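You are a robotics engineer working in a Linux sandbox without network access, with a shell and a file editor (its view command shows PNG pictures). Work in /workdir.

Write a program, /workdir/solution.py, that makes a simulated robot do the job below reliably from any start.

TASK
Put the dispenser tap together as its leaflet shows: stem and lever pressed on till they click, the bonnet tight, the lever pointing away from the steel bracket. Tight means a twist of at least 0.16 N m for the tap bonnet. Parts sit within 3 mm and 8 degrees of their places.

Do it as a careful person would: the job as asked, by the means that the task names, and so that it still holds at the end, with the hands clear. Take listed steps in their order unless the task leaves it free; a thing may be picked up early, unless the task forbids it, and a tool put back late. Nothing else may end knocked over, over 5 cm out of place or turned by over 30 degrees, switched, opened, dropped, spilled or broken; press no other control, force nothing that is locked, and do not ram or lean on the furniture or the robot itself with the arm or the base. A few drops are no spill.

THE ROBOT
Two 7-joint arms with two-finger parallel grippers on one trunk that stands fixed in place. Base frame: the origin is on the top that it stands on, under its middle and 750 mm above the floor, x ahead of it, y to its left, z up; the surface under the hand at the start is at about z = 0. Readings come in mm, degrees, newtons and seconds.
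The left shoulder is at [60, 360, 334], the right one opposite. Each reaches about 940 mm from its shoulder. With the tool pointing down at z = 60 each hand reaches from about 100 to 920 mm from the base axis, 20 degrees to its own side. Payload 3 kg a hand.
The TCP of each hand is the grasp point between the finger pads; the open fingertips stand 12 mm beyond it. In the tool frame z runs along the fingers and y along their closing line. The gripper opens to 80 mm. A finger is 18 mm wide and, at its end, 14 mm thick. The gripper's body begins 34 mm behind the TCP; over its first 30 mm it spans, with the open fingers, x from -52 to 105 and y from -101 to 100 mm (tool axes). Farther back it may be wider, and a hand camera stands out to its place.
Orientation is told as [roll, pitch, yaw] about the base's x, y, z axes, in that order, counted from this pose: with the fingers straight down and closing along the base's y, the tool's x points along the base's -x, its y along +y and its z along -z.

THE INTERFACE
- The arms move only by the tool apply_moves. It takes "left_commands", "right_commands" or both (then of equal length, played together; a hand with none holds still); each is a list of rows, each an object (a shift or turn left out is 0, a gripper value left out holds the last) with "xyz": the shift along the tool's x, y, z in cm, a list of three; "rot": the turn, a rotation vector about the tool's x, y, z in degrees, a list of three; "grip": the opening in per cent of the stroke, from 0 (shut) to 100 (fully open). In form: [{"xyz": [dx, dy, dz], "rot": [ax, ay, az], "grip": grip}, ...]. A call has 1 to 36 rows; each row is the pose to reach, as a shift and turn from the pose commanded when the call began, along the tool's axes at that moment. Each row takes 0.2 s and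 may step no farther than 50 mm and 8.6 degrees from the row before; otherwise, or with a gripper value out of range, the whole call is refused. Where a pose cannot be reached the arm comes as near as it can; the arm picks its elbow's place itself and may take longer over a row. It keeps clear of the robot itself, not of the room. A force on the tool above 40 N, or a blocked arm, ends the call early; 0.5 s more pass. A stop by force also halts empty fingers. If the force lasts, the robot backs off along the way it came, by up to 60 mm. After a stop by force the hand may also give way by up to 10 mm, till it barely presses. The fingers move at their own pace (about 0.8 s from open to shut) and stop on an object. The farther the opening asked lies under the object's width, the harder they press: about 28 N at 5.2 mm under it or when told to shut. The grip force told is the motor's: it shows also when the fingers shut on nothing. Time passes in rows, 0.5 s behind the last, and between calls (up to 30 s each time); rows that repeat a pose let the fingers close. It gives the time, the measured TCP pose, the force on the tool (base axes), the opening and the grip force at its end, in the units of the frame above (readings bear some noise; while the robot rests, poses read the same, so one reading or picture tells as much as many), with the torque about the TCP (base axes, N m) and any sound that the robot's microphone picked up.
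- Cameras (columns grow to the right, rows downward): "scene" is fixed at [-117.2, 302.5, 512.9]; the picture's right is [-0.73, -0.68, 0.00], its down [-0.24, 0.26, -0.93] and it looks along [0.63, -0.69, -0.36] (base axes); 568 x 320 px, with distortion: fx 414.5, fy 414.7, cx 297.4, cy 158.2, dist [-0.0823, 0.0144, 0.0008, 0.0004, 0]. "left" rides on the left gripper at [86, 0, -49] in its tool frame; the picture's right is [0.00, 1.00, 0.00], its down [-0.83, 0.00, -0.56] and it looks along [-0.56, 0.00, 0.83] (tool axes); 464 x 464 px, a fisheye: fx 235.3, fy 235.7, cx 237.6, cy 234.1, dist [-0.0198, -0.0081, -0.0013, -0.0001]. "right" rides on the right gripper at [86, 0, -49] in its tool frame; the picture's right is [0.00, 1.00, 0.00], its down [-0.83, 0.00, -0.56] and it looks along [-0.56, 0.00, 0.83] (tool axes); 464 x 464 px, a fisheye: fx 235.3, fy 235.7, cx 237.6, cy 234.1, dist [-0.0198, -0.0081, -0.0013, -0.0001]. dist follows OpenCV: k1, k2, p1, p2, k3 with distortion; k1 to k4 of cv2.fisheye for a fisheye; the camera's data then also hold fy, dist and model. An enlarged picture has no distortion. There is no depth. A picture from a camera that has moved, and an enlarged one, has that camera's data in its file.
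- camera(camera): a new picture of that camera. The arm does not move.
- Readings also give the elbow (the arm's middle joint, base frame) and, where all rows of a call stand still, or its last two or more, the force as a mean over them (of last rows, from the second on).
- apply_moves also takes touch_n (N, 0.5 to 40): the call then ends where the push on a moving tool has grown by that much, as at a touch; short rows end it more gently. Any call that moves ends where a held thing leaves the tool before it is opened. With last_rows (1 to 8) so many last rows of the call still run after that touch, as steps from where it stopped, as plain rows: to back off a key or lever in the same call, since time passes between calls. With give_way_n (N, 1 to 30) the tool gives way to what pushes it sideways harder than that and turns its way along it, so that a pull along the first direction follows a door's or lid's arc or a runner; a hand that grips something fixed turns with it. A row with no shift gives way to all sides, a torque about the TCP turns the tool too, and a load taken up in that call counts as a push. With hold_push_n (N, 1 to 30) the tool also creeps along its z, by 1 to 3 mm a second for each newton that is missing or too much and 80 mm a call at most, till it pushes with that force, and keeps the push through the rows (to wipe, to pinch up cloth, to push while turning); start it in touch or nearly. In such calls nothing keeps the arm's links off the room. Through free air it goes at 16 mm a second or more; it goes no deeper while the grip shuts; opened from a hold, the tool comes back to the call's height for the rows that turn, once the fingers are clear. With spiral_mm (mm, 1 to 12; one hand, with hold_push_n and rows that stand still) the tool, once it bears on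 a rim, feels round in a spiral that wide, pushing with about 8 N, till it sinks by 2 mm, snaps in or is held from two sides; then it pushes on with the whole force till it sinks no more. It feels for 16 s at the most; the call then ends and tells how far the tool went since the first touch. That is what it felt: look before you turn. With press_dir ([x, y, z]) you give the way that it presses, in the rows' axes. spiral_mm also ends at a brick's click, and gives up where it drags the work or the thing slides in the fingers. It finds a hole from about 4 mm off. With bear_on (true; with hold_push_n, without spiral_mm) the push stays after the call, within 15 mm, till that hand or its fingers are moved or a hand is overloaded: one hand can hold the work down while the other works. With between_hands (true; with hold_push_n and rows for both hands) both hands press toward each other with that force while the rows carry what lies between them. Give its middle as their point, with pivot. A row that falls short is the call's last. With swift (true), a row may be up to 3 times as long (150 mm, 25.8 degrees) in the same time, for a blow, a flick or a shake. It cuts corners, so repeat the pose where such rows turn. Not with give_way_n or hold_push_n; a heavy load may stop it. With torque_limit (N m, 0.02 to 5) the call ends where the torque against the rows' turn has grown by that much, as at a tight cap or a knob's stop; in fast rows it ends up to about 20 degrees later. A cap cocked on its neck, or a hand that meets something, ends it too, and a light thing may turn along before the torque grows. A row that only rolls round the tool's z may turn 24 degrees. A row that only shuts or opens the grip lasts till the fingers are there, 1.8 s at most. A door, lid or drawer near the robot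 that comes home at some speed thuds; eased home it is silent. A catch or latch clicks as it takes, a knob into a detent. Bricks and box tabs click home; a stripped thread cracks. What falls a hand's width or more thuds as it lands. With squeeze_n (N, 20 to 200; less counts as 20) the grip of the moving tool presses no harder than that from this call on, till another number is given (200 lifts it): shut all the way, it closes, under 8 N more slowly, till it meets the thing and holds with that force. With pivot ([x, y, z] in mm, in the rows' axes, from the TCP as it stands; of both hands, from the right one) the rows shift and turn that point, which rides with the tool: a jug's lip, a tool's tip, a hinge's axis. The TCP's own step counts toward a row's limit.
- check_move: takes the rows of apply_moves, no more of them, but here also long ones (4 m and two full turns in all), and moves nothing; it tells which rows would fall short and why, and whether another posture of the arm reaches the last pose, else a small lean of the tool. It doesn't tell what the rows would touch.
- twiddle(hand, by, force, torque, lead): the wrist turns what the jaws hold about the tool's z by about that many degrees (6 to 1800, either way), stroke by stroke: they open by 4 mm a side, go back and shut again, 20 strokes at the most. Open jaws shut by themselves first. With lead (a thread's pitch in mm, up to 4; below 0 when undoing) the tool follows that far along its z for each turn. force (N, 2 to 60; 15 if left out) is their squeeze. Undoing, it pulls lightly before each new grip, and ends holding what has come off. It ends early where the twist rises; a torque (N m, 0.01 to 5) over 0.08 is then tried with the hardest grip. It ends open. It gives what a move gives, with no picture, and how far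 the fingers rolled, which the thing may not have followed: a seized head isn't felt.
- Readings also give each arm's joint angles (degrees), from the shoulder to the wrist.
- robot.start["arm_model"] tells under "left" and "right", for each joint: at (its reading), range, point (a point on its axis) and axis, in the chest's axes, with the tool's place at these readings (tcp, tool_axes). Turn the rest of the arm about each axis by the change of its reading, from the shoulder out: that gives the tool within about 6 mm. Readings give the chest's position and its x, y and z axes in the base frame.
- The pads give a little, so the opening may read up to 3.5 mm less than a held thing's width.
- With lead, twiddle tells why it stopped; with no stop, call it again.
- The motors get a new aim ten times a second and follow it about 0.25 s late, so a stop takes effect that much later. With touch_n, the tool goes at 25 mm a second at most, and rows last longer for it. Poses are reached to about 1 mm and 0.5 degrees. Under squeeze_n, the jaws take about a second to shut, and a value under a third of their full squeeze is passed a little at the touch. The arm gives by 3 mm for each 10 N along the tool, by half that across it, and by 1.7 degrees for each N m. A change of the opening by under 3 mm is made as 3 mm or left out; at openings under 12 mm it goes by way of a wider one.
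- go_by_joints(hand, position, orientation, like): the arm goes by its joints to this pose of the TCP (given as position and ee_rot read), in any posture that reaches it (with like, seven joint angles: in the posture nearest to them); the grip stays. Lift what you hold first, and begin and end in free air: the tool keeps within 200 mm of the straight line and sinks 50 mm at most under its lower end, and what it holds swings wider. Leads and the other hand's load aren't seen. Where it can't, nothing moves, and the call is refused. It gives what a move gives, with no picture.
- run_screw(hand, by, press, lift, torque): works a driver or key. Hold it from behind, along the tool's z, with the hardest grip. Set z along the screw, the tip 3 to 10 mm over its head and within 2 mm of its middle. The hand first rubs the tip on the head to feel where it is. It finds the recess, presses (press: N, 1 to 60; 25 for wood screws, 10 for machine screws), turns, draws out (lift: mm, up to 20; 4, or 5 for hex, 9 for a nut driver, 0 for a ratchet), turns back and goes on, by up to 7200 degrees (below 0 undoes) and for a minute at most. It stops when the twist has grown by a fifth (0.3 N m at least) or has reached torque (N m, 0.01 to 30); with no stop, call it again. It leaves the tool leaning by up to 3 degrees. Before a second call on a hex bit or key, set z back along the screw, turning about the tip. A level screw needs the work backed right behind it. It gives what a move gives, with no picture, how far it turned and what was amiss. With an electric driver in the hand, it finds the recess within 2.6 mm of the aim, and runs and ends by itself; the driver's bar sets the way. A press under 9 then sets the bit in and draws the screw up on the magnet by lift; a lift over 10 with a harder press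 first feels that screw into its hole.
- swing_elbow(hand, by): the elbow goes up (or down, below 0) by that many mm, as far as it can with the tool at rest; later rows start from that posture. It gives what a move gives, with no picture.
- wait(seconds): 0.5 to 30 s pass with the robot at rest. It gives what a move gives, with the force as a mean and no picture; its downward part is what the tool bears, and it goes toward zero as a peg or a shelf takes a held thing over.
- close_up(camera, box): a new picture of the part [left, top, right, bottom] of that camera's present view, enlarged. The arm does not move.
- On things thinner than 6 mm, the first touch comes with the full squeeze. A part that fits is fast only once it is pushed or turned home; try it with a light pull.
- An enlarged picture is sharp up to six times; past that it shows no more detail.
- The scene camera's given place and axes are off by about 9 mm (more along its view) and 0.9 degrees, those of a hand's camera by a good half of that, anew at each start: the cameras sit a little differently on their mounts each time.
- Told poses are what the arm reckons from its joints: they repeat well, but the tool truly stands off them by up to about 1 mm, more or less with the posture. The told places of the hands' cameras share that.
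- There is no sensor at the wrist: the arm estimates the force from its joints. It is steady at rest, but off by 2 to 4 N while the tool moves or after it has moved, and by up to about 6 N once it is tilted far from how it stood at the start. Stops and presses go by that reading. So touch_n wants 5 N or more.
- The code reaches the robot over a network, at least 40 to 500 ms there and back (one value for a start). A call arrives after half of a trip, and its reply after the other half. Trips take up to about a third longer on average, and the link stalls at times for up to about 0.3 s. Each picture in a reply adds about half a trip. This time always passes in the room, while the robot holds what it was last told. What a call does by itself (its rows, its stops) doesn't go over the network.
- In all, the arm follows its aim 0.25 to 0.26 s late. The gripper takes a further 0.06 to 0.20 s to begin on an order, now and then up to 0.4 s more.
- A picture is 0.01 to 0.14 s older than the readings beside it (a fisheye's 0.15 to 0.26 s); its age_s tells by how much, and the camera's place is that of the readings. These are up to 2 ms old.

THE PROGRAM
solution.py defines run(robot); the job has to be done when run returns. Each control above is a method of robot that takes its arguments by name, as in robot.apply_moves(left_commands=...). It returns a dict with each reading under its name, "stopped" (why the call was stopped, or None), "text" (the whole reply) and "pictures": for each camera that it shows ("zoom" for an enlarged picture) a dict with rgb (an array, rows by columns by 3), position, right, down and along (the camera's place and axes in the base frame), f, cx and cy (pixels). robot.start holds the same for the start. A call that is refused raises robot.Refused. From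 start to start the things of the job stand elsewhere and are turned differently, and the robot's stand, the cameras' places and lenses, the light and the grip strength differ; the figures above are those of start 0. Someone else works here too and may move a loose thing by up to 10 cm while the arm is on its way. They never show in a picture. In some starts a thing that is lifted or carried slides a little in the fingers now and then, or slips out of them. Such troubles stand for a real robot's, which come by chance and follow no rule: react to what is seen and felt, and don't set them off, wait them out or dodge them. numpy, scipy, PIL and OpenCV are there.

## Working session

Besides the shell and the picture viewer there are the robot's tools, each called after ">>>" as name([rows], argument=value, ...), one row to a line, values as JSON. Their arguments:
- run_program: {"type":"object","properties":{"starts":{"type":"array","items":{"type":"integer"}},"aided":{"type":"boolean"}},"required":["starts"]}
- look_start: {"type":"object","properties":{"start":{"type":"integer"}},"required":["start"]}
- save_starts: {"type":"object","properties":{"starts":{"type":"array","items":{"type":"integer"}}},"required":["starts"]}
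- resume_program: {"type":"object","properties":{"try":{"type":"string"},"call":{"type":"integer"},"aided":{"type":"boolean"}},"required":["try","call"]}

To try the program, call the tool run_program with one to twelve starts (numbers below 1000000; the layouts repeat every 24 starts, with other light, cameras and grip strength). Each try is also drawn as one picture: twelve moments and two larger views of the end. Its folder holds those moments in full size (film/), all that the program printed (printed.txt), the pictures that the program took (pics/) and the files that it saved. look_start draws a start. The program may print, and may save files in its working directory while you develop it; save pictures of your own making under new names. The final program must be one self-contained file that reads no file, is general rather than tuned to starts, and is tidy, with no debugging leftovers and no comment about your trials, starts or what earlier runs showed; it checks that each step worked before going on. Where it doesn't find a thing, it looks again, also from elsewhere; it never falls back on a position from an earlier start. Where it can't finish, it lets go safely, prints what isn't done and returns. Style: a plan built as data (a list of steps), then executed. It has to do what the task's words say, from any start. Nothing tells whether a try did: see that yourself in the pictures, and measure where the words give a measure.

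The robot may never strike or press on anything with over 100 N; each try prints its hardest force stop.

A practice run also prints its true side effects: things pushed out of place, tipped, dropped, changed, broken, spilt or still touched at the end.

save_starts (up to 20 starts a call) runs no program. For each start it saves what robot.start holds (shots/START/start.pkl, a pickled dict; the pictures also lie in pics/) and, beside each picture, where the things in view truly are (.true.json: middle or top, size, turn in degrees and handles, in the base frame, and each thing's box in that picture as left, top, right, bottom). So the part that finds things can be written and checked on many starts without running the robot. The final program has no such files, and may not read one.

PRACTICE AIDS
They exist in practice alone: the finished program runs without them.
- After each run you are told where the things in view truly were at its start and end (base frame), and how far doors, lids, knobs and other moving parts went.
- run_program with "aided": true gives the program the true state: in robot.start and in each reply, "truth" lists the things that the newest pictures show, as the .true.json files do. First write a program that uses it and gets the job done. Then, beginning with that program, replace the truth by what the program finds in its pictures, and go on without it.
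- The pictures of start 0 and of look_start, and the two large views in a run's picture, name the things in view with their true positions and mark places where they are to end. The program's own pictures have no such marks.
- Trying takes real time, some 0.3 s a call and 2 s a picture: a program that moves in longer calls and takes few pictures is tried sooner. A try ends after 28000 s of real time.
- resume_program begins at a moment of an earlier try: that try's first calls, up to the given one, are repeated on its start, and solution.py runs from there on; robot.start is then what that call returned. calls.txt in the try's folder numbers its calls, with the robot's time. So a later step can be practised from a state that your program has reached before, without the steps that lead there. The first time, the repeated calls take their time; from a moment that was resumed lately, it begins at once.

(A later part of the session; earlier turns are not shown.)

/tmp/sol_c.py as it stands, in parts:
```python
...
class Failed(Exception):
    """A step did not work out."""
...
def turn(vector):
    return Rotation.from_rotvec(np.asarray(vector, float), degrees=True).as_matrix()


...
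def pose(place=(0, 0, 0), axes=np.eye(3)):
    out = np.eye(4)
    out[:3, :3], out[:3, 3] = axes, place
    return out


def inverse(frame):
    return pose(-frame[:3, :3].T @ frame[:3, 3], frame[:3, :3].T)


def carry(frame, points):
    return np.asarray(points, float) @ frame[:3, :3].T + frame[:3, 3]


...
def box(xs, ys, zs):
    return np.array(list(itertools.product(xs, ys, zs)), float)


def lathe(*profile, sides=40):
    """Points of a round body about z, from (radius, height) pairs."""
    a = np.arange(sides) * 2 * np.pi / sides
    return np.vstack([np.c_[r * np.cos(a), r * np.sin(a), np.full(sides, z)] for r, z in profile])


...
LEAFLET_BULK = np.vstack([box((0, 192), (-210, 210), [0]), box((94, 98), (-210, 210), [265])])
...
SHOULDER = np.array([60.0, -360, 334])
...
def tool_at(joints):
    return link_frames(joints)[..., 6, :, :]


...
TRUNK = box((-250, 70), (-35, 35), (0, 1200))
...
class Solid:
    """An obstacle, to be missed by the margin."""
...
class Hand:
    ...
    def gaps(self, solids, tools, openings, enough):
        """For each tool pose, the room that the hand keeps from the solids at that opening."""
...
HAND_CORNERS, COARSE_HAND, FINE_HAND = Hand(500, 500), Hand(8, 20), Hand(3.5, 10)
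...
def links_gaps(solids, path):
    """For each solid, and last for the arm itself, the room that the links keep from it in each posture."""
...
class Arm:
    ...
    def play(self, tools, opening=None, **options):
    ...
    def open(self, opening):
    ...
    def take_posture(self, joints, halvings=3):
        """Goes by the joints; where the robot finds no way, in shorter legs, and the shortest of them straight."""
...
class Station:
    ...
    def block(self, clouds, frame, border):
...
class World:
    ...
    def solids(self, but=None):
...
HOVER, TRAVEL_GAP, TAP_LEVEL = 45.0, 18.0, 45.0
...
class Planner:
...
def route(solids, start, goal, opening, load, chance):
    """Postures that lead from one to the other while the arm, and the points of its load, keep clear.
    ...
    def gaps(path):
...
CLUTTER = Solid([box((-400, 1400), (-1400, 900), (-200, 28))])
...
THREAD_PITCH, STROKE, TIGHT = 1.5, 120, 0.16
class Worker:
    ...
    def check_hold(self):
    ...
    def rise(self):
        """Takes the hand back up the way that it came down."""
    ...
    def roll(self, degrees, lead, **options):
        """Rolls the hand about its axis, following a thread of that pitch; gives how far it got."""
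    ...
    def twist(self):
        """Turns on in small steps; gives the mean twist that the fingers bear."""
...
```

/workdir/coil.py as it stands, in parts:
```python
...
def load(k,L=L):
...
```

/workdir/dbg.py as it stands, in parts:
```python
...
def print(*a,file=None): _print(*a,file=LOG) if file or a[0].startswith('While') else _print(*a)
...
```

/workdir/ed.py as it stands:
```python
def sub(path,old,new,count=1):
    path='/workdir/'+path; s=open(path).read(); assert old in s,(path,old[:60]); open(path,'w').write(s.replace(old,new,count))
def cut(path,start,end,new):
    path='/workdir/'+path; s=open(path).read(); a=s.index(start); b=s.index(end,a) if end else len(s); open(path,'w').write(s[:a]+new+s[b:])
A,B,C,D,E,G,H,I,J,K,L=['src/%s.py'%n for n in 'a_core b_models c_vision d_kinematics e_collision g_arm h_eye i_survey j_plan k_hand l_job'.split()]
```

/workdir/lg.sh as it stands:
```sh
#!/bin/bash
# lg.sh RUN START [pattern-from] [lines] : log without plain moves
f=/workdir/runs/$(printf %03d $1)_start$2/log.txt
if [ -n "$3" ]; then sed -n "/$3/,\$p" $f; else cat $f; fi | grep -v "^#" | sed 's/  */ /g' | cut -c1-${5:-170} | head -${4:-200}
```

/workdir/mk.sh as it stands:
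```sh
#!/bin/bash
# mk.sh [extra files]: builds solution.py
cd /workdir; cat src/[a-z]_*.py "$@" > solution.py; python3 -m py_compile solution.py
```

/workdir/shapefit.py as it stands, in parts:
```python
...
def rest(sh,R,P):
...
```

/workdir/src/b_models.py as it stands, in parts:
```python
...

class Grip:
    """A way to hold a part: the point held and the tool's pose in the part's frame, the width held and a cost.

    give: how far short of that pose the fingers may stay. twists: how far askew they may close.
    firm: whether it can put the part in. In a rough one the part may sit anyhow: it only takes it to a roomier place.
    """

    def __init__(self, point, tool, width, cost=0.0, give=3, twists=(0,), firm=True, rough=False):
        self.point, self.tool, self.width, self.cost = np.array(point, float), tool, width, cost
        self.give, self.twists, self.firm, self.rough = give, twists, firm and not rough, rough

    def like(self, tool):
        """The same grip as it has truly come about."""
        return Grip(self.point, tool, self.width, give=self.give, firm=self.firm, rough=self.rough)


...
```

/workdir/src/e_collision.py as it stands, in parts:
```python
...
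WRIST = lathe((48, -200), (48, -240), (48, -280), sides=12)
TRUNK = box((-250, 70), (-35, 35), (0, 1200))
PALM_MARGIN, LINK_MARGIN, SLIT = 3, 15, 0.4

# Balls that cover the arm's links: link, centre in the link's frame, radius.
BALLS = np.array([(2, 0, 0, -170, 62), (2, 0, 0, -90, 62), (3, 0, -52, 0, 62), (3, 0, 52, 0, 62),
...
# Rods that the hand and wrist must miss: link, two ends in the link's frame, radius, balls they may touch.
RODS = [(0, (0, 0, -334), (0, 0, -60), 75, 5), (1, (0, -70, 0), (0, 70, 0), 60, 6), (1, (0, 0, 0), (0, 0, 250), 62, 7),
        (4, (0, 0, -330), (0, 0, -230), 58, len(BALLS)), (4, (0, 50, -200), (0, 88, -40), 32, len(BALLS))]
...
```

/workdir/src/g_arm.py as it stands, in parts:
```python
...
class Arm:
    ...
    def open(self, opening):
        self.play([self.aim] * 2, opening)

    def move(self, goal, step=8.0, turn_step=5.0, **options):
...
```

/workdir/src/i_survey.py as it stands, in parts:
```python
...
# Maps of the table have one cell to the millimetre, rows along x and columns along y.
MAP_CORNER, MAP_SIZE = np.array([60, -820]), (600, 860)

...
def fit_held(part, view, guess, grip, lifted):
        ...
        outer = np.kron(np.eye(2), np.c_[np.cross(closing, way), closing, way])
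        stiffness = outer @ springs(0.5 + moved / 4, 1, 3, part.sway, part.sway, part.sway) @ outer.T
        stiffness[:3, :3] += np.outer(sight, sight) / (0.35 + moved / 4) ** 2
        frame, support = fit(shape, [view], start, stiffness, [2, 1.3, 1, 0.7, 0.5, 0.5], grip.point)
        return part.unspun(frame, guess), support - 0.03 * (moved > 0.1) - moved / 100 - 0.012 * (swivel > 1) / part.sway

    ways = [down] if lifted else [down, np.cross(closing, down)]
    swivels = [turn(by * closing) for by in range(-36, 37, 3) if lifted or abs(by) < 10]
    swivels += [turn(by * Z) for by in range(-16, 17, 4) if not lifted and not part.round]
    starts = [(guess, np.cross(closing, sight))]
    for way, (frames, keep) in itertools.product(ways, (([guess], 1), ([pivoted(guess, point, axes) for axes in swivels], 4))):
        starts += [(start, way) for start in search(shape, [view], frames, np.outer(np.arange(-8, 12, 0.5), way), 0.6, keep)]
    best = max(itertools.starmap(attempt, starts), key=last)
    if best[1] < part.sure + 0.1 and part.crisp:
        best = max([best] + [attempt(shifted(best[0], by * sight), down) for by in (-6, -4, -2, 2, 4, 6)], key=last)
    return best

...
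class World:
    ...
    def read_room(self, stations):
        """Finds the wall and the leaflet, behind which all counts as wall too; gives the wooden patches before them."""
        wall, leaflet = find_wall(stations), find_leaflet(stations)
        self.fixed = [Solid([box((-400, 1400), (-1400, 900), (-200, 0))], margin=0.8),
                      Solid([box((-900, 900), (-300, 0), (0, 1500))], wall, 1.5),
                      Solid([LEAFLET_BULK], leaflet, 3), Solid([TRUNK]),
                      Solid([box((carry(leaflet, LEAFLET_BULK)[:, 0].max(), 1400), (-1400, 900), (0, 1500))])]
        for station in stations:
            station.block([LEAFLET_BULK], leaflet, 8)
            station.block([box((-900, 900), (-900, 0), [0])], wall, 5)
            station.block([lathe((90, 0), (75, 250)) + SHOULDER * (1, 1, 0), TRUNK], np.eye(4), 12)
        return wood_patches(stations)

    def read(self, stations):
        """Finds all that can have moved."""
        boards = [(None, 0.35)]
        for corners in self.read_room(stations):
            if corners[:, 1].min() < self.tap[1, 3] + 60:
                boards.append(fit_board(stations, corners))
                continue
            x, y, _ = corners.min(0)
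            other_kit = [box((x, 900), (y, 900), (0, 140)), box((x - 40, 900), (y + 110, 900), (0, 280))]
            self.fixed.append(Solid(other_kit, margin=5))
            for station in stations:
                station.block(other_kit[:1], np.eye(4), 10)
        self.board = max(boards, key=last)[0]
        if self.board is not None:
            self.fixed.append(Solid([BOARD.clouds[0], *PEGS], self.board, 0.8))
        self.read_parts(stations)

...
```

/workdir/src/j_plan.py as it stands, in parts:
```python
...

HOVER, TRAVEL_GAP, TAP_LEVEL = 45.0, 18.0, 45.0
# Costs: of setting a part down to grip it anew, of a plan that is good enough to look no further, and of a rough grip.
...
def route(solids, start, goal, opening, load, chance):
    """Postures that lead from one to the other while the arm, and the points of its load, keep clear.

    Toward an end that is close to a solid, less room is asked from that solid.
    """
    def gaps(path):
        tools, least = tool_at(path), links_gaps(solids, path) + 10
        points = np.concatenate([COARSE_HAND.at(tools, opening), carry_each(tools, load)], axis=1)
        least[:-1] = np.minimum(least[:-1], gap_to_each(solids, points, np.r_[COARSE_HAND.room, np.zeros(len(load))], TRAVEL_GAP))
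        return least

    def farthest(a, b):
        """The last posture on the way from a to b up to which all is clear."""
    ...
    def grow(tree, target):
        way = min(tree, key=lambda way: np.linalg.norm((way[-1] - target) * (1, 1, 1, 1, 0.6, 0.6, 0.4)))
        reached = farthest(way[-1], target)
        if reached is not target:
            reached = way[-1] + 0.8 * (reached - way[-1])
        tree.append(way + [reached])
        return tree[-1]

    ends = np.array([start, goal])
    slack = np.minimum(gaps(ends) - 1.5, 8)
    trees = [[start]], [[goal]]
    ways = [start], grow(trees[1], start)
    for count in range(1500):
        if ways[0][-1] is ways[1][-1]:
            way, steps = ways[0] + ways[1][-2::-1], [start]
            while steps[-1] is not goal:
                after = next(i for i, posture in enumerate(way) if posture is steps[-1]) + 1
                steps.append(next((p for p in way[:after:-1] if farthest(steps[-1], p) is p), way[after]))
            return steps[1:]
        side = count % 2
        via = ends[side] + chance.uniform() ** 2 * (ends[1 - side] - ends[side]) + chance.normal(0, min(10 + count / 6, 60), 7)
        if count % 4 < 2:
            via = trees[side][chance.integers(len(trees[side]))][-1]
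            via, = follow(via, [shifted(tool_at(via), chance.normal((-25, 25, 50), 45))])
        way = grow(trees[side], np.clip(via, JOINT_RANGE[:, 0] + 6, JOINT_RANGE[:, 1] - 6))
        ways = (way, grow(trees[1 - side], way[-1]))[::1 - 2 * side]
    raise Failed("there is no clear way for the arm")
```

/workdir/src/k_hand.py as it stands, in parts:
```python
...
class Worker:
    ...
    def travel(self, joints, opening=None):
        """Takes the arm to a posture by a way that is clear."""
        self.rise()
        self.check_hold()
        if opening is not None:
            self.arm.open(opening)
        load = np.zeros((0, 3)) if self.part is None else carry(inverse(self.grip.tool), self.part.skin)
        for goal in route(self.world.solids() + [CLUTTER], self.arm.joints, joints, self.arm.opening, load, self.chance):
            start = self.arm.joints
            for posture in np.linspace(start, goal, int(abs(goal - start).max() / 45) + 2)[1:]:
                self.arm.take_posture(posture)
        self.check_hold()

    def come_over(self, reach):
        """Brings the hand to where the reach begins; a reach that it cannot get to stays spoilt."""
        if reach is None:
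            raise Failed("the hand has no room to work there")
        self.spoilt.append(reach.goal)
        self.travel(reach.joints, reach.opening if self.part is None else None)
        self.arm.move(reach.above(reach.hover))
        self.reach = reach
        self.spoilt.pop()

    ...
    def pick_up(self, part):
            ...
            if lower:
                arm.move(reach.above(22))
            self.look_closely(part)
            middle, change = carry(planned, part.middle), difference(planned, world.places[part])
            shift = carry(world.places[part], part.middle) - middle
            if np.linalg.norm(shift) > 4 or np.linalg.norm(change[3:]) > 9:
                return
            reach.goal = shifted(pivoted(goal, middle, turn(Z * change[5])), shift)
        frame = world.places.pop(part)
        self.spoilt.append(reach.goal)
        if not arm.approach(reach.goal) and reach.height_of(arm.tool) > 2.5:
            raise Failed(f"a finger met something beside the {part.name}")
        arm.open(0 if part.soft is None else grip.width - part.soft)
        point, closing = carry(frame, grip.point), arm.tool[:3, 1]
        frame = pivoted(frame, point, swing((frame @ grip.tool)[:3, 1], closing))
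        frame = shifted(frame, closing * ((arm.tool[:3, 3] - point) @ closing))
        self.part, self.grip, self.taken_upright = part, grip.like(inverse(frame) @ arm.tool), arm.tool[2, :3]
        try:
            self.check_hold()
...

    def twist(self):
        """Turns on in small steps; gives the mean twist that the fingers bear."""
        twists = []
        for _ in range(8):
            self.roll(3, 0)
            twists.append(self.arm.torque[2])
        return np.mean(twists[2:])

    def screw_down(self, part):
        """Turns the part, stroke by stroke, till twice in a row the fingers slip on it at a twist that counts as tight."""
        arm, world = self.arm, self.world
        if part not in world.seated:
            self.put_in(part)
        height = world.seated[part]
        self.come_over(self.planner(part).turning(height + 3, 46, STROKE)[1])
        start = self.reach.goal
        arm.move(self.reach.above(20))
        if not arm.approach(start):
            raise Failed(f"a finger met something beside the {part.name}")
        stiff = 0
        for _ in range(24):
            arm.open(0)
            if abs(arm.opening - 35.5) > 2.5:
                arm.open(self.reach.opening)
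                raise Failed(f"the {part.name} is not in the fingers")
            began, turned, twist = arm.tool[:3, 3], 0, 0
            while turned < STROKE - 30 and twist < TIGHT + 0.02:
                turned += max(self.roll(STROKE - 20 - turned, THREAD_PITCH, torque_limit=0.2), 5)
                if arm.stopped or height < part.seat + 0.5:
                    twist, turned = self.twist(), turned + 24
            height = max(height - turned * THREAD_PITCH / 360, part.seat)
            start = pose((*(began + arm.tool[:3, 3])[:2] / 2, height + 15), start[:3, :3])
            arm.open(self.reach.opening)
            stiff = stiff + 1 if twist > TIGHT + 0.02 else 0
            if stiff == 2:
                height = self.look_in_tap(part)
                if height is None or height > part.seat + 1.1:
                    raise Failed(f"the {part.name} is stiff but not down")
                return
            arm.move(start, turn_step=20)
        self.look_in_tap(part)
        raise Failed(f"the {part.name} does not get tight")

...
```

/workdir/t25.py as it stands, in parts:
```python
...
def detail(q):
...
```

```bash
cd /workdir && sed -n '/^STEP screw/,/^STEP put the lever/p' runs/036_start91/log.txt | sed 's/  */ /g' | awk '/^#/{ for(i=1;i<=NF;i++) if($i=="op"){printf "%s:%s(%s%s) ", $4, $(i-1), int($(i+1)), /STOP/?"S":""}; next} {print "\n" $0}' | cut -c1-1800; for r in 035 036; do grep -h "dev [0-9]*" runs/${r}_start*/log.txt | grep -o "dev [0-9]*" | awk '{n++; if($2>10)a++; if($2>15)b++; if($2>25)c++; if($2>50)d++} END{print n,a,b,c,d}'; done
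```

```text
STEP screw the bonnet tight call 255 cpu 114
2:-0.22(46) [:-0.02(46) [:0.0(46) [:-0.08(46) [:-0.01(46) 2:-0.01(46) 5:-0.21(46) 5:-0.12(46) 3:0.0(46) 3:-0.07(46) 2:-0.04(35) 10:-0.13(35) 2:-0.08(46) 6:-0.13(46) 2:-0.12(35) 10:-0.04(35) 2:0.0(45) 7:-0.14(45) 2:-0.15(35) 10:-0.18(35S) 2:-0.16(35) 2:-0.1(35) 2:-0.06(35) 2:-0.19(35) 2:-0.04(35) 2:-0.06(35) 2:-0.08(35) 2:-0.18(35) 
TWIST -0.10
6:-0.14(35) 2:-0.08(46) 7:-0.16(46) 2:-0.19(35) 10:0.02(35S) 2:-0.19(35) 2:-0.18(35) 2:-0.17(35) 2:-0.18(35) 2:-0.04(35) 2:-0.06(35) 2:-0.11(35) 2:-0.02(35) 
TWIST -0.10
5:-0.38(35) 2:-0.34(45) 6:-0.1(45) 2:-0.1(35) 10:-0.16(35S) 2:-0.08(35) 2:-0.07(35) 2:-0.04(35) 2:-0.1(35) 2:-0.09(35) 2:-0.08(35) 2:-0.08(35) 2:-0.13(35) 
TWIST -0.09
5:-0.03(35S) 2:0.03(35) 2:0.05(35) 2:-0.15(35) 2:-0.04(35) 2:-0.16(35) 2:0.0(35) 2:0.01(35) 2:0.02(35) 
TWIST -0.05
2:0.01(46) 6:-0.14(46) 2:-0.11(35) 10:-0.18(35) 2:-0.17(46) 7:-0.1(46) 2:-0.12(35) 10:0.0(35) 2:0.03(45) 7:0.02(45) 2:-0.01(35) 10:-0.09(35) 2:-0.05(46) 7:-0.1(46) 2:-0.1(35) 10:-0.11(35) 2:-0.09(45) 7:0.02(45) 2:-0.03(35) 10:-0.08(35) 2:-0.09(45) 7:0.04(45) 2:0.02(34) 10:-0.32(35S) 2:0.13(35) 2:0.31(35) 2:0.25(35) 2:0.23(35) 2:0.09(35) 2:0.13(35) 2:0.27(35) 2:0.28(34) 
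TWIST 0.21
2:-0.12(45) 7:-0.01(45) 2:0.01(35) 10:-0.25(35S) 2:0.18(35) 2:0.3(35) 2:0.32(35) 2:0.23(35) 2:0.14(35) 2:0.26(35) 2:0.25(34) 2:0.27(35) 
TWIST 0.25
2:-0.15(45) 10:-0.14(45) 2:-0.13(59) [:-0.09(59) [:-0.09(59) [:0.02(59) 2:0.02(59) 
 tap [ 288. -315.4 -0.2] by [ 0.3 -0.7 0.2] sight [ 0.4 -0.6 -0.7]

 o28 INTAP bonnet [-0.1 0.1 62.5] tilt 0.3 yaw -179.5 sup 0.92 TRUE [288.0, -315.0, 73.0] tilt 0

STEP put the lever on the stem, pointing away from the bracket call 370 cpu 115
1099 47 22 5 1
1120 43 23 8 2
```

```bash
cd /workdir && python3 - <<'EOF'
import json,glob,collections
S=collections.defaultdict(dict)
for f in glob.glob('shots/*/pics/*.true.json'):
    s=int(f.split('/')[1]); d=json.load(open(f)); d=d if isinstance(d,list) else d.get('things',d)
    for t in d: S[s][t['name']]=t
print(sorted(S))
for s in (0,2,19,12):
    if s in S:
        print(s,[(n,t['centre'],t['size']) for n,t in S[s].items() if 'mill' in n and 'spring' not in n])
EOF
python3 - <<'EOF'
import pickle,glob,numpy as np
for d in sorted(glob.glob('/workdir/runs/03[56]_start*')):
    f=sorted(glob.glob(d+'/state*.pkl'),key=lambda p:int(p.split('state')[-1][:-4]))[-1]
    s=pickle.load(open(f,'rb')); k=[c for c,m in s['fixed'] if m==5]
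    print(d[-2:],s['tap'][:2,3].round(),[ (c[0].min(0)[:2]-s['tap'][:2,3]).round() for c in k],end=' | ')
EOF
```

```text
[0, 1, 2, 3, 4, 5, 6, 7, 8, 9, 10, 11, 12, 13, 14, 15, 16, 17, 18, 19, 20, 21, 22, 23]
0 [('mill spindle', [403.0, -95.0, 68.0], [16.0, 16.0, 128.0]), ('mill parts board', [348.0, -15.0, 11.0], [215.0, 170.0, 21.0])]
2 [('hand mill leaflet', [592.0, 180.0, 133.0], [420.0, 193.0, 265.0]), ('mill spindle', [353.0, -145.0, 68.0], [16.0, 16.0, 128.0])]
19 [('hand mill leaflet', [592.0, 230.0, 133.0], [420.0, 193.0, 265.0]), ('mill spindle', [353.0, -95.0, 68.0], [16.0, 16.0, 128.0])]
12 [('mill spindle', [403.0, 5.0, 68.0], [16.0, 16.0, 128.0]), ('mill parts board', [348.0, 85.0, 11.0], [215.0, 170.0, 21.0])]
72 [ 338. -315.] [array([-77., 197.])] | 73 [ 337. -315.] [array([-77., 197.])] | 74 [ 288. -365.] [array([-77., 196.])] | 75 [ 338. -315.] [array([-78., 197.])] | 76 [ 338. -215.] [array([-74., 196.])] | 77 [ 338. -215.] [array([-75., 194.])] | 78 [ 338. -415.] [array([-78., 196.])] | 79 [ 338. -214.] [array([-76., 196.])] | 80 [ 338. -315.] [array([-77., 195.])] | 81 [ 338. -415.] [array([-77., 196.])] | 82 [ 338. -215.] [array([-76., 189.])] | 94 [ 338. -315.] [array([-79., 196.])] | 83 [ 338. -314.] [array([-79., 197.])] | 84 [ 337. -215.] [array([-76., 196.])] | 85 [ 338. -215.] [array([-77., 197.])] | 86 [ 337. -215.] [array([-78., 196.])] | 87 [ 338. -214.] [array([-76., 198.])] | 88 [ 338. -216.] [array([-76., 194.])] | 89 [ 338. -215.] [array([-78., 193.])] | 90 [ 338. -216.] [array([-76., 196.])] | 91 [ 288. -315.] [array([-81., 196.])] | 92 [ 338. -215.] [array([-75., 198.])] | 93 [ 338. -214.] [array([-77., 197.])] | 95 [ 338. -215.] [array([-78., 197.])] | 
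```

View /workdir/runs/036_start84/film.png

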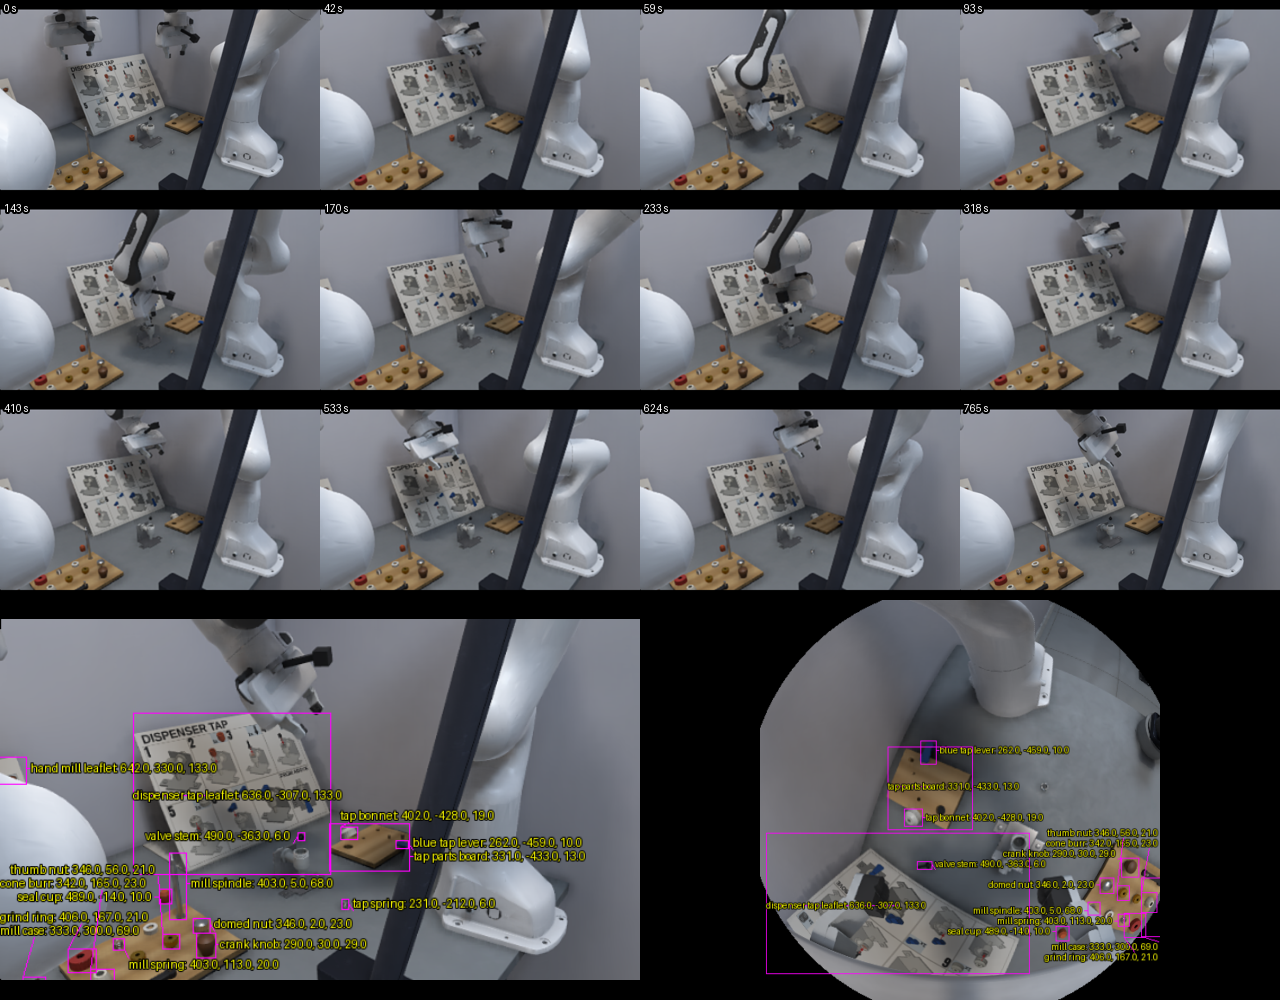

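```bash
cd /workdir && sed -n '/^STEP put the bonnet/,/^#240 /p' runs/036_start88/log.txt | grep -v "^#.* go " | sed 's/  */ /g' | cut -c1-230 | head -24; echo; ./lg.sh 36 83 "STEP put the lever" 40 170; echo; ./lg.sh 36 95 "STEP put the seal" 14 170
```

```text
STEP put the bonnet on the body call 217 cpu 43
PICK bonnet cost 8 point [0. 0. 8.] w 36 pitch -10 lean 10 goal [ 210.5 -291. 26.9] open 46.0 q [ -4. 14. 40. 161. 153. -20. 25.] 15s
#218 t253 ap 2 [ 340.6 -213.9 133.1] F [ 1.3 -0.8 0. ] 0.06 op 46.0 0 
#221 t257 ap 2 [ 210.6 -291.3 71.6] F [ 1. 0. -0.7] -0.04 op 46.0 0 
 o20 look bonnet mid [ 208.7 -291.7 24.3] tilt 0.1 az 11 yaw -157.0 sup 0.96 TRUE [209.0, -291.0, 24.0] tilt 0
#223 t259 ap 4 [ 208.8 -291.3 48.9] F [ 1.2 -0.8 0.1] 0.03 op 46.0 0 
 o21 look bonnet mid [ 208.6 -291.9 24.4] tilt 0.2 az 38 yaw -133.2 sup 0.92 TRUE [209.0, -291.0, 24.0] tilt 0
#225 t261 ap 5 tou=7 [ 209.3 -291.2 37.9] F [0.8 0.4 0.6] -0.01 op 46.0 0 
#226 t262 ap 4 tou=7 [ 209.5 -291.3 31. ] F [ 0.3 -0.3 1.3] -0.02 op 46.0 0 
#227 t263 ap 3 tou=7 [ 209.3 -291.1 27.5] [17,21,24,161,138,-12,45] F [-0.4 0. 2.1] 0.04 op 46.0 0 STOP stopped in row 3 : the force on the tool changed by as much as was ask 
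#228 t264 ap 2 tou=7 [ 209.3 -291.1 27.5] F [-0.4 0. 2.1] 0.04 op 46.0 0 
#229 t265 ap 2 [ 210.1 -291.3 28.2] [15,21,25,161,138,-13,44] F [ 0.3 -1. 1.8] 0.01 op 35.1 30 STOP stopped in row 1 : the force on the tool passed its limit at 40 N (the 
 o22 held bonnet mid [ 208.9 -292.2 24.3] tilt 0.3 az 61 yaw -142.4 sup 0.87 point [-0.4 0.1 6.4] moved [0.1 0.1 0. ] [-0.3 -0.1 0.1] TRUE [210.0, -291.0, 24.0] tilt 0
#231 t269 ap 9 [ 210.1 -291.5 71.2] F [ 0.5 -0.2 -1.4] -0.1 op 36.9 0 
While trying to put the bonnet on the body: the bonnet is not in the fingers
#232 t270 ap 2 [ 210.1 -291.5 71.1] F [ 0.5 -0.3 -1.4] -0.1 op 79.6 0 
SURVEY tap [ 337.6 -215.7 -0.3] board [ 254. -355.7 -1. ] 
 lever mid [ 442.5 -391. 6. ] tilt 22.0 az -136 yaw -136.2 TRUE [442.0, -391.0, 6.0] tilt 22 
 bonnet mid [ 210.1 -291.6 24.4] tilt 0.0 az -8 yaw 2.1 TRUE [210.0, -291.0, 24.0] tilt 0
PICK bonnet cost 7 point [0. 0. 8.] w 36 pitch 15 lean 15 goal [ 210.5 -290.4 27.7] open 46.0 q [ 95. 25. -67. 161. -147. -22. 101.] 18s
#261 t294 ap 2 [ 468.7 -384.8 302.8] F [ 1.6 0.1 -1.9] 0.14 op 45.5 0 
#268 t305 ap 2 [ 210.5 -290.3 71.7] F [1.4 0.1 0.3] -0.01 op 45.5 0 
 o23 look bonnet mid [ 209.4 -291.5 24.4] tilt 0.2 az -101 yaw 90.1 sup 0.97 TRUE [210.0, -291.0, 24.0] tilt 0
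#270 t307 ap 4 [ 209.6 -289.9 49.4] F [ 0.7 0.5 -0.2] 0.02 op 45.5 0 

STEP put the lever on the stem, pointing away from the bracket call 363 cpu 79
PICK lever cost 7 point [ 0. 0. 10.] w 17.9 pitch 15 lean 7 goal [ 443. -516.3 18.5] open 27.9 q [ -31. 14. 8. 148. -4. 25. -176.] 0s
 o30 look lever mid [ 454.6 -523.1 5.9] tilt 22.0 az -24 yaw -23.6 sup 0.79 TRUE [455.0, -524.0, 6.0] tilt 22
 o31 look lever mid [ 454.7 -523.2 5.8] tilt 21.8 az -23 yaw -23.4 sup 0.83 TRUE [455.0, -524.0, 6.0] tilt 22
 o32 held lever mid [ 454.7 -523.7 5.8] tilt 21.1 az -24 yaw -22.8 sup 0.84 point [ 0. -0.1 6.8] moved [ 0.2 -0.1 0.2] [-0. 0.7 -0.5] TRUE [455.0, -524.0, 6.0] tilt 21
 o33 held lever mid [ 322.7 -314.6 123.9] tilt 1.3 az 179 yaw -179.6 sup 0.78 point [-0.2 -0.1 6.8] moved [-0.2 0. -0. ] [-0.1 -1.2 -0.2] TRUE [323.0, -315.0, 124.0] tilt
FEEL_IN call 386
 o34 held lever mid [ 322.5 -314.8 113.4] tilt 0.3 az -9 yaw -178.8 sup 0.47 point [-0.2 0. 6.9] moved [0.1 0.1 0.2] [ 0.5 0.5 -1.2] TRUE [324.0, -318.0, 114.0] tilt 1
 tap [ 337.7 -314.1 -0.2] by [-0.2 0.4 0.1] sight [ 0.5 0. -0.9]
SUNK push -0.1 held at [ 337.7 -314.1 85.4]
PRESS call 400
SUNK push 12.0 held at [ 338.2 -314.5 83.5]
LET_GO call 407
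 tap [ 338.8 -314.4 -0.1] by [0.9 0.1 0.2] sight [ 0.6 -0.3 -0.7]
 o35 INTAP lever [-1.1 -0.4 84.1] tilt 0.1 yaw -164.9 sup 0.87 TRUE [323.0, -319.0, 93.0] tilt 0
 tap [ 337.4 -313.8 -0.3] by [-0.6 0.7 0. ] sight [-0.4 0.2 -0.9]
 o36 INTAP lever [-0.8 -0.7 83.7] tilt 0.4 yaw -164.9 sup 0.75 TRUE [323.0, -319.0, 93.0] tilt 0
While trying to put the lever on the stem, pointing away from the bracket: the lever does not sit in the tap
PICK lever cost 7 point [ 0. 0. 10.] w 17.9 pitch 30 lean 30 goal [ 340.1 -314.3 98.9] open 28.0 q [-63. -25. 79. 155. 23. 65. -24.] 3s
 o37 look lever mid [ 322.2 -318.7 92.8] tilt 0.3 az 72 yaw -164.7 sup 0.84 TRUE [323.0, -319.0, 93.0] tilt 0
 o38 look lever mid [ 322.5 -319. 92.8] tilt 0.3 az 78 yaw -164.8 sup 0.83 TRUE [323.0, -319.0, 93.0] tilt 0
 o39 held lever mid [ 322.4 -318.9 92.8] tilt 0.3 az -79 yaw -164.6 sup 0.85 point [-0.1 -0. 5.6] moved [ 0.1 -0. -0. ] [-0. -0.2 -0.5] TRUE [323.0, -319.0, 93.0] tilt 1
 o40 held lever mid [ 322.5 -314.9 124.3] tilt 0.3 az 11 yaw -179.9 sup 0.86 point [-0. -0.1 5.6] moved [ 0.1 -0. -0. ] [-0.1 0.1 0. ] TRUE [323.0, -315.0, 125.0] tilt 1
FEEL_IN call 443
 o41 held lever mid [ 322.3 -314.6 114.1] tilt 0.1 az 7 yaw -180.0 sup 0.86 point [-0. -0.1 5.5] moved [ 0. -0. -0.1] [ 0. -0.2 0. ] TRUE [323.0, -315.0, 114.0] tilt 1
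 tap [ 337.9 -313.9 -0.1] by [0. 0.5 0.2] sight [ 0.3 0. -0.9]
SUNK push 0.5 held at [ 337.9 -314.4 85.1]
PRESS call 456
SUNK push 13.8 held at [ 338.4 -314. 83.7]
LET_GO call 464
 tap [ 338.8 -314.4 -0. ] by [0.8 0. 0.3] sight [ 0.6 -0.3 -0.7]
 o42 INTAP lever [-0.1 -0.1 84.1] tilt 0.2 yaw -179.4 sup 0.83 TRUE [323.0, -315.0, 93.0] tilt 0
STEP press the lever till it clicks call 474 cpu 93
STEP take the hand away call 474 cpu 93
END call 478 cpu 93

STEP put the seal cup into the body call 34 cpu 13
PICK seal cup cost 41 point [ 0.1 0.3 19.6] w 19.790498116928937 rough pitch -19 lean 19 goal [ 383.4 -502.4 26.1] open 68.8 q [ 69. 35. -66. 160. 50. 19. 62.] 69s
 o0 look seal cup mid [ 401.4 -511.5 10. ] tilt 0.0 az 113 yaw 0.3 sup 0.97 TRUE [401.0, -511.0, 10.0] tilt 0
 o1 look seal cup mid [ 401.2 -511.6 10. ] tilt 0.0 az 116 yaw -2.5 sup 0.93 TRUE [401.0, -511.0, 10.0] tilt 0
 o2 held seal cup mid [ 382.8 -506. 10.6] tilt 0.6 az 101 yaw -1.8 sup 0.85 point [-0.3 0. 6.9] moved [-0.3 -0. -0.5] [-0.4 -0.5 0.1] TRUE [383.0, -506.0, 10.0] tilt 2
LAY_DOWN call 51
While trying to put the seal cup into the body: there is no clear way for the arm
LAY_DOWN call 51
 o3 held seal cup mid [ 220. -109. 55.3] tilt 1.0 az -31 yaw -160.0 sup 0.86 point [-0.2 0. 6.9] moved [0.1 0. 0. ] [-0.3 -0.1 0.1] TRUE [220.0, -109.0, 55.0] tilt 2
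LET_GO call 69
PICK seal cup cost 6 point [ 0. 0. 17.] w 19.8 pitch 15 lean 15 goal [ 219.1 -110.5 23.8] open 29.8 q [ 14. 10. 29. 157. -142. 0. -56.] 11s
 o4 look seal cup mid [ 219.3 -109. 10. ] tilt 0.0 az 50 yaw -133.6 sup 1.00 TRUE [220.0, -108.0, 10.0] tilt 0
 o5 look seal cup mid [ 219.6 -108.9 10.1] tilt 0.1 az 46 yaw -121.1 sup 0.99 TRUE [220.0, -108.0, 10.0] tilt 0
 o6 held seal cup mid [ 220.1 -108.7 10.3] tilt 0.4 az 32 yaw -119.9 sup 0.75 point [-0.4 0.1 6.6] moved [ 0.5 0.1 -0.1] [-0.1 -0.3 -0. ] TRUE [220.0, -109.0, 10.0] tilt 
```

```bash
cd /workdir && cp -r src src_v3 && cat > e2.py <<'EOF'
from ed import *
# self collision
sub(E,'''TRUNK = box((-250, 70), (-35, 35), (0, 1200))
''','''TRUNK = box((-250, 70), (-35, 35), (0, 1200))
# The arm's foot, with the room that the robot keeps from it.
FOOT = lathe((103, 0), (103, 170), (60, 260), sides=24) + SHOULDER * (1, 1, 0)
''')
sub(E,'''RODS = [(0, (0, 0, -334), (0, 0, -60), 75, 5), (1, (0, -70, 0), (0, 70, 0), 60, 6),''','''RODS = [(0, (0, 0, -334), (0, 0, -60), 86, 5), (1, (0, -70, 0), (0, 70, 0), 72, 6),''')
sub(I,'''Solid([LEAFLET_BULK], leaflet, 3), Solid([TRUNK]),''','''Solid([LEAFLET_BULK], leaflet, 3), Solid([TRUNK]), Solid([FOOT]),''')
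# other kit
sub(I,'''            other_kit = [box((x, 900), (y, 900), (0, 140)), box((x - 40, 900), (y + 110, 900), (0, 280))]
            self.fixed.append(Solid(other_kit, margin=5))
            for station in stations:
                station.block(other_kit[:1], np.eye(4), 10)
''','''            self.fixed.append(Solid(OTHER_KIT, pose((x, y, 0)), 5))
            for station in stations:
                station.block(OTHER_KIT, pose((x, y, 0)), 6)
''')
sub(I,"x, y, _ = corners.min(0)\n            self.fixed.append(Solid(OTHER_KIT, pose((x, y, 0)), 5))","self.fixed.append(Solid(OTHER_KIT, pose(corners.min(0)), 5))")
sub(I,"station.block(OTHER_KIT, pose((x, y, 0)), 6)","station.block(OTHER_KIT, pose(corners.min(0)), 6)")
sub(B,'''

class Grip:''','''
# The kit next to this one, from the near right corner of its board: that board with its parts, its leaflet and the rest.
OTHER_KIT = (box((0, 178), (0, 600), (0, 140)), box((265, 600), (115, 600), (0, 280)), box((-40, 600), (230, 600), (0, 280)))


class Grip:''')
sub(I,"np.array([60, -820]), (600, 860)","np.array([60, -820]), (600, 940)")
# lever may swivel about its hub
sub(I,"swivels += [turn(by * Z) for by in range(-16, 17, 4) if not lifted and not part.round]",
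      "swivels += [turn(by * (guess[:3, 2] if lifted else Z)) for by in range(-24, 25, 4) if not part.round]")
# routes
sub(J,'''    Toward an end that is close to a solid, less room is asked from that solid.
''','''    Toward an end that is close to a solid, less room is asked from that solid. No stop on the way has the upper arm
    upright, as the robot then shares the turn between its first and third joint in its own way.
''')
sub(J,'''            reached = way[-1] + 0.8 * (reached - way[-1])
        tree.append(way + [reached])
        return tree[-1]
''','''            reached = way[-1] + 0.8 * (reached - way[-1])
        if abs(reached[1]) < UPRIGHT and reached is not start and reached is not goal:
            return way
        tree.append(way + [reached])
        return tree[-1]
''')
sub(J,'''            return steps[1:]
''','''            stops = [p for a, b in zip(steps, steps[1:]) for p in np.linspace(a, b, int(abs(b - a).max() / 45) + 2)[1:]]
            return [posture for posture in stops[:-1] if abs(posture[1]) >= UPRIGHT] + [goal]
''')
sub(J,"HOVER, TRAVEL_GAP, TAP_LEVEL = 45.0, 18.0, 45.0","HOVER, TRAVEL_GAP, TAP_LEVEL, UPRIGHT = 45.0, 18.0, 45.0, 4.0")
cut(K,'''        """Takes the arm to a posture by a way that is clear."""''','''    def come_over''','''        """Takes the arm to a posture by a way that is clear, and plans anew if it strays from that."""
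        self.rise()
        self.check_hold()
        arm = self.arm
        if opening is not None:
            arm.open(opening)
        load = np.zeros((0, 3)) if self.part is None else carry(inverse(self.grip.tool), self.part.skin)
        for _ in range(6):
            for posture in route(self.world.solids() + [CLUTTER], arm.joints, joints, arm.opening, load, self.chance):
                try:
                    arm.take_posture(posture)
                finally:
                    self.check_hold()
                if posture is joints:
                    return
                if abs(arm.joints - posture).max() > 15:
                    break
        raise Failed("the arm does not keep to its way")

''')
sub(K,'''        frame = world.places.pop(part)
        self.spoilt.append''','''        frame = world.places.pop(part)
        self.clicked.discard(part)
        self.spoilt.append''')
sub(G,'''        self.play([self.aim] * 2, opening)
''','''        """Moves the fingers; a jolt may halt them, and then they are told again."""
        for _ in range(3):
            self.play([self.aim] * 2, opening)
            if not self.stopped:
                return
''')
cut(K,'''    def twist(self):''','''    def screw_down''','''    def twist(self, step):
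        """Rolls on in small steps; gives the mean twist that the arm reads."""
        twists = []
        for _ in range(8):
            self.roll(step, 0)
            twists.append(self.arm.torque[2])
        return np.mean(twists[2:])

''')
sub(K,'''        """Turns the part, stroke by stroke, till twice in a row the fingers slip on it at a twist that counts as tight."""
''','''        """Turns the part, stroke by stroke, till twice in a row the fingers slip on it at a twist that counts as tight.

        What the arm reads with open fingers is taken off the twist.
        """
''')
sub(K,"        stiff = 0\n        for _ in range(24):","        stiff, idle = 0, 0.0\n        for _ in range(28):")
sub(K,"began, turned, twist = arm.tool[:3, 3], 0, 0","began, turned, twist = arm.tool[:3, 3], 0, -np.inf")
sub(K,"while turned < STROKE - 30 and twist < TIGHT + 0.02:","while turned < STROKE - 30 and twist - idle < TIGHT:")
sub(K,"twist, turned = self.twist(), turned + 24","twist, turned = self.twist(3), turned + 24")
sub(K,'''            stiff = stiff + 1 if twist > TIGHT + 0.02 else 0
''','''            if twist > -np.inf:
                idle = self.twist(-3)
            stiff = stiff + 1 if twist - idle > TIGHT + 0.02 else 0
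''')
EOF
python3 e2.py && ./mk.sh dbg.py && cat t3.py | head -60; cat t5.py | head -50
```

```text
from dev import *
import time,dev
C=pickle.load(open('v/calib.pkl','rb')); ims=[]; SUP={}
_lr=locate_resting
def lr(part,*a):
    r=_lr(part,*a); SUP.setdefault(part,[]).append(round(float(r[1]),2)); return r
dev.locate_resting=lr
for i in map(int,sys.argv[1:]):
    S,V=stations(i,C[i][0]); T=tr(i); t=time.time(); SUP.clear()
    w=World(); w.tap=C[i][1]; w.read(S)
    print(i,round(time.time()-t),[(int(np.linalg.norm(carry(w.places[p],p.middle)-T[p.name])),round(angle(w.places[p][:3,2],Z)),*SUP[p]) if p in w.places else None for p in PARTS],w.board is not None,flush=True)
    pickle.dump((w.tap,w.board,[(s.shape.clouds,s.margin) for s in w.fixed],{p.name:f for p,f in w.places.items()}),open(f'v/nworld{i}.pkl','wb'))
from dev import *
import time
for a in sys.argv[1:]:
    i=int(a.split(':')[0]); only=[int(k) for k in a.split(':')[1:]]
    w=loadworld(i); near=np.array([0,-20,0,140,0,40,0.]); o=[]
    for n,p in enumerate(PARTS):
        t=time.time(); s=''
        for k in range(4 if not only or n in only else 0):
            P=Planner(w,p,near,[]); c,r=P.best_pick(w.places[p])
            if r is None: s+='NONE'; break
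            same,g,re=r; near=re.joints; s+='%.0f%s p%d l%d w%d/%d '%(c,'R'*g.rough,pitch_of(g),angle(re.goal[:3,2],-Z),g.width,re.opening)
            a=P.fitting(g); b=P.setting_down(g) if a[0]>FAIR+REGRIP else NOTHING
            if min(a[0],b[0])==np.inf: b=P.putting_back(g,re.goal[2,:3])
            if min(a[0],b[0])==np.inf: s+='STUCK'; break
            nxt=a[1] if a[0]<=b[0] else b[1]
            try: route(P.solids+[CLUTTER],re.joints,nxt.joints,g.width,carry(inverse(g.tool),p.skin),np.random.default_rng(0))
            except Failed: s+='ROUTE '
            near=nxt.joints
            if a[0]<=b[0]: break
            w.places[p]=settled(p,b[1].goal@inverse(g.tool)); s+='> '
        if s: o.append('%s %s%ds'%(p.name[:3],s,time.time()-t))
        w.places.pop(p); w.seated[p]=p.seat
    print(i,' | '.join(o),flush=True)
```

```bash
cd /workdir && cat dev.py | head -40; cat > t26.py <<'EOF'
from t25 import *
Q=np.array([d[3] for d in D if d[0]=='push' and "robot's body" in d[1] and d[1].endswith('None')])
F=[Solid([FOOT])]
g=np.minimum(links_gaps(F,Q).min(0),FINE_HAND.gaps(F,tool_at(Q),46,40))
print(np.percentile(g,[0,5,10,25,50,75,90,95,98,100]), (g>0).sum(),len(g))
for q,x in zip(Q,g):
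    if x>1: print(round(x),q,detail(q)[0][:3])
EOF
python3 t26.py | tail -n +11
```

```text
import sys,glob,pickle,json
for _f in sorted(glob.glob('/workdir/src/[a-z]_*.py')): exec(compile(open(_f).read(),_f,'exec'))
from PIL import Image
from geo import sheet, truth
np.set_printoptions(suppress=True,linewidth=170,precision=2)
def camT(p): return pose(p['position'],Rotation.from_matrix(np.stack([p['right'],p['down'],p['along']],1)).as_matrix())
def draw(view,edges,frame,col=(0,255,0),im=None,s=1):
    if im is None:
        im=view.rgb.astype(np.float32); im=(255*np.clip(im/np.percentile(im,99.5),0,1)**0.7).astype(np.uint8)
        im=cv2.resize(im,None,fx=s,fy=s,interpolation=cv2.INTER_CUBIC)
    P=edges.seen(view,frame)[0]
    for u in view.project(carry(frame,P)):
        u=(u+0.5)*s-0.5
        cv2.circle(im,(int(round(u[0]*16)),int(round(u[1]*16))),10,col,-1,cv2.LINE_AA,4)
    return im
NOM=pose([86,0,-49],Rotation.from_matrix([[0,-0.82645,-0.563],[1,0,0],[0,-0.563,0.82645]]).as_matrix())
def loadrun(r):
    o=pickle.load(open(r+'/out.pkl','rb')); x=np.load(r+'/calib.npy')
    dl=np.mean([p['position']-p['tcp'][0]-p['tcp'][1]@[86,0,-49] for p in o],0)
    V={}
    for p in o:
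        v=View(p,shifted(camT(p),-dl)@pose(x[3:6],turn(x[:3]))); v.pic=p
        V[p['tag']+('F' if 'model' in p else '')]=v
    return V
def loadsurvey(r,mount=None):
    o,tr=pickle.load(open(r+'/out.pkl','rb')); V={}
    for p in o: V.setdefault(p['tag'],[]).append(View(p,p['tool'],p['op'],MOUNT if mount is None else mount))
    return V
_LF=[(637,-391,-89),(607,-359,-80),(568,-400,-83),(624,-409,-86),(599,-202,-88),(607,-305,-90),(617,-472,-98),(608,-225,-100),(645,-400,-89),(635,-456,-92),(581,-241,-82),(623,-368,-85),(636,-307,-91),(596,-290,-94),(610,-320,-90),(629,-257,-88),(616,-295,-87),(621,-243,-89),(601,-229,-88),(567,-390,-91),(604,-220,-100),(594,-285,-84),(577,-336,-86),(542,-268,-86)]
TN={'seal cup':'seal cup','stem':'valve stem','spring':'tap spring','bonnet':'tap bonnet','lever':'blue tap lever'}
def tr(i):
    i%=24; T=truth(i); o={k:np.array(T[v]['centre']) for k,v in TN.items()}
    b={6:(387,-628,-82),11:(248,-503,-65)}.get(i) or (*T['tap parts board']['centre'][:2],T['tap parts board']['yaw'])
    m=T['mill parts board']['centre'] if 'mill parts board' in T else np.array(T['mill spindle']['centre'])+(-55,80,0); o['tap']=np.array([m[0]-9.4,m[1]-300,0]); o['wall']=m[1]-635; o['board']=np.array(b); o['leaflet']=np.array(_LF[i])
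    return o
SUR=sorted(glob.glob('/workdir/runs/01[23]_start*'),key=lambda r:int(r.split('start')[1]))
def stations(i,mount=None):
    V=loadsurvey(SUR[i],pickle.load(open('/workdir/v/mounts.pkl','rb'))[i] if mount is None else mount)
    return [Station(V[f'wide{k}'][0],V[f'tile{k}']) for k in range(3)],V
def crop(v,model,f,p,h=45,s=3):
[-43. -23. -15.  -8.  -4.  -1.   1.   4.   7.  11.] 31 229
4 [-86. -25. 110. 164.  22.  75. -22.] (np.float64(14.744752227141248), 0, 'p3')
1 [  64.   -1.  -12.  170.  -33.   63. -187.] (np.float64(5.474177624674027), 0, 'p0')
6 [ 129.   60. -104.  174.   58.   84.  -25.] (np.float64(6.10038807662805), 0, 'p3')
2 [ 92.  15. -62. 166.  19.  70. -14.] (np.float64(9.146734649814732), 0, 'p3')
5 [ 123.   58.  -98.  174.   69.   85. -196.] (np.float64(5.364450179742249), 1, 'b10')
7 [-63. -56.  99. 174.  77.  58.  89.] (np.float64(6.54799773773135), 1, 'b10')
3 [ 82.  -3. -48. 170. -21.  65.  -2.] (np.float64(10.962285619699088), 0, 'p3')
2 [-40. -15.  85. 167.  33.  78.  -1.] (np.float64(11.496642667750677), 0, 'p0')
7 [ 130.   61. -103.  174.   68.   95. -190.] (np.float64(7.470911947889192), 1, 'b10')
2 [127. -35. -84. 170. -26.  75.  35.] (np.float64(1.571978753693955), 0, 'p3')
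3 [ -35.   43.   77.  165.  -35.   82. -148.] (np.float64(16.41802102168947), 1, 'b8')
7 [ 124.   54. -106.  174.   74.   68. -150.] (np.float64(7.4365571663479955), 1, 'b10')
11 [  78.    2.  -50.  166. -165.  -13.  -53.] (np.float64(11.396523571037648), 1, 'b12')
3 [ -35.    2.   53.  164.  -12.   76. -181.] (np.float64(38.652762463469145), 0, 'p2')
5 [ -17.    4.   84.  162.  165.  -15. -123.] (np.float64(4.7564405589575784), 1, 'b12')
2 [-63.  16. 107. 165. 141. -14. -43.] (np.float64(2.019008255400422), 1, 'b12')
5 [-51. -58.  87. 174.  71.  53.  97.] (np.float64(5.009882942493817), 1, 'b10')
2 [ 101.   24.  -70.  161. -146.  -19.   90.] (np.float64(6.113738535707853), 0, 'p0')
3 [112.  17. -66. 172.   4.  46. -26.] (np.float64(9.839940205600897), 0, 'p3')
4 [-40. -14.  85. 167.  33.  78.  -1.] (np.float64(12.990428083387286), 0, 'p0')
8 [ 130.   60. -103.  174.   68.   95. -189.] (np.float64(7.548086992555284), 1, 'b10')
4 [  96.   13.  -50.  166.   28.   64. -189.] (np.float64(29.82339113902259), 0, 'p0')
4 [ -29.  -49.   85.  174.   51.   81. -206.] (np.float64(4.825213258531193), 1, 'b10')
8 [ -57.  -55.   75.  174.   75.   70. -150.] (np.float64(8.07638522674128), 1, 'b10')
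```

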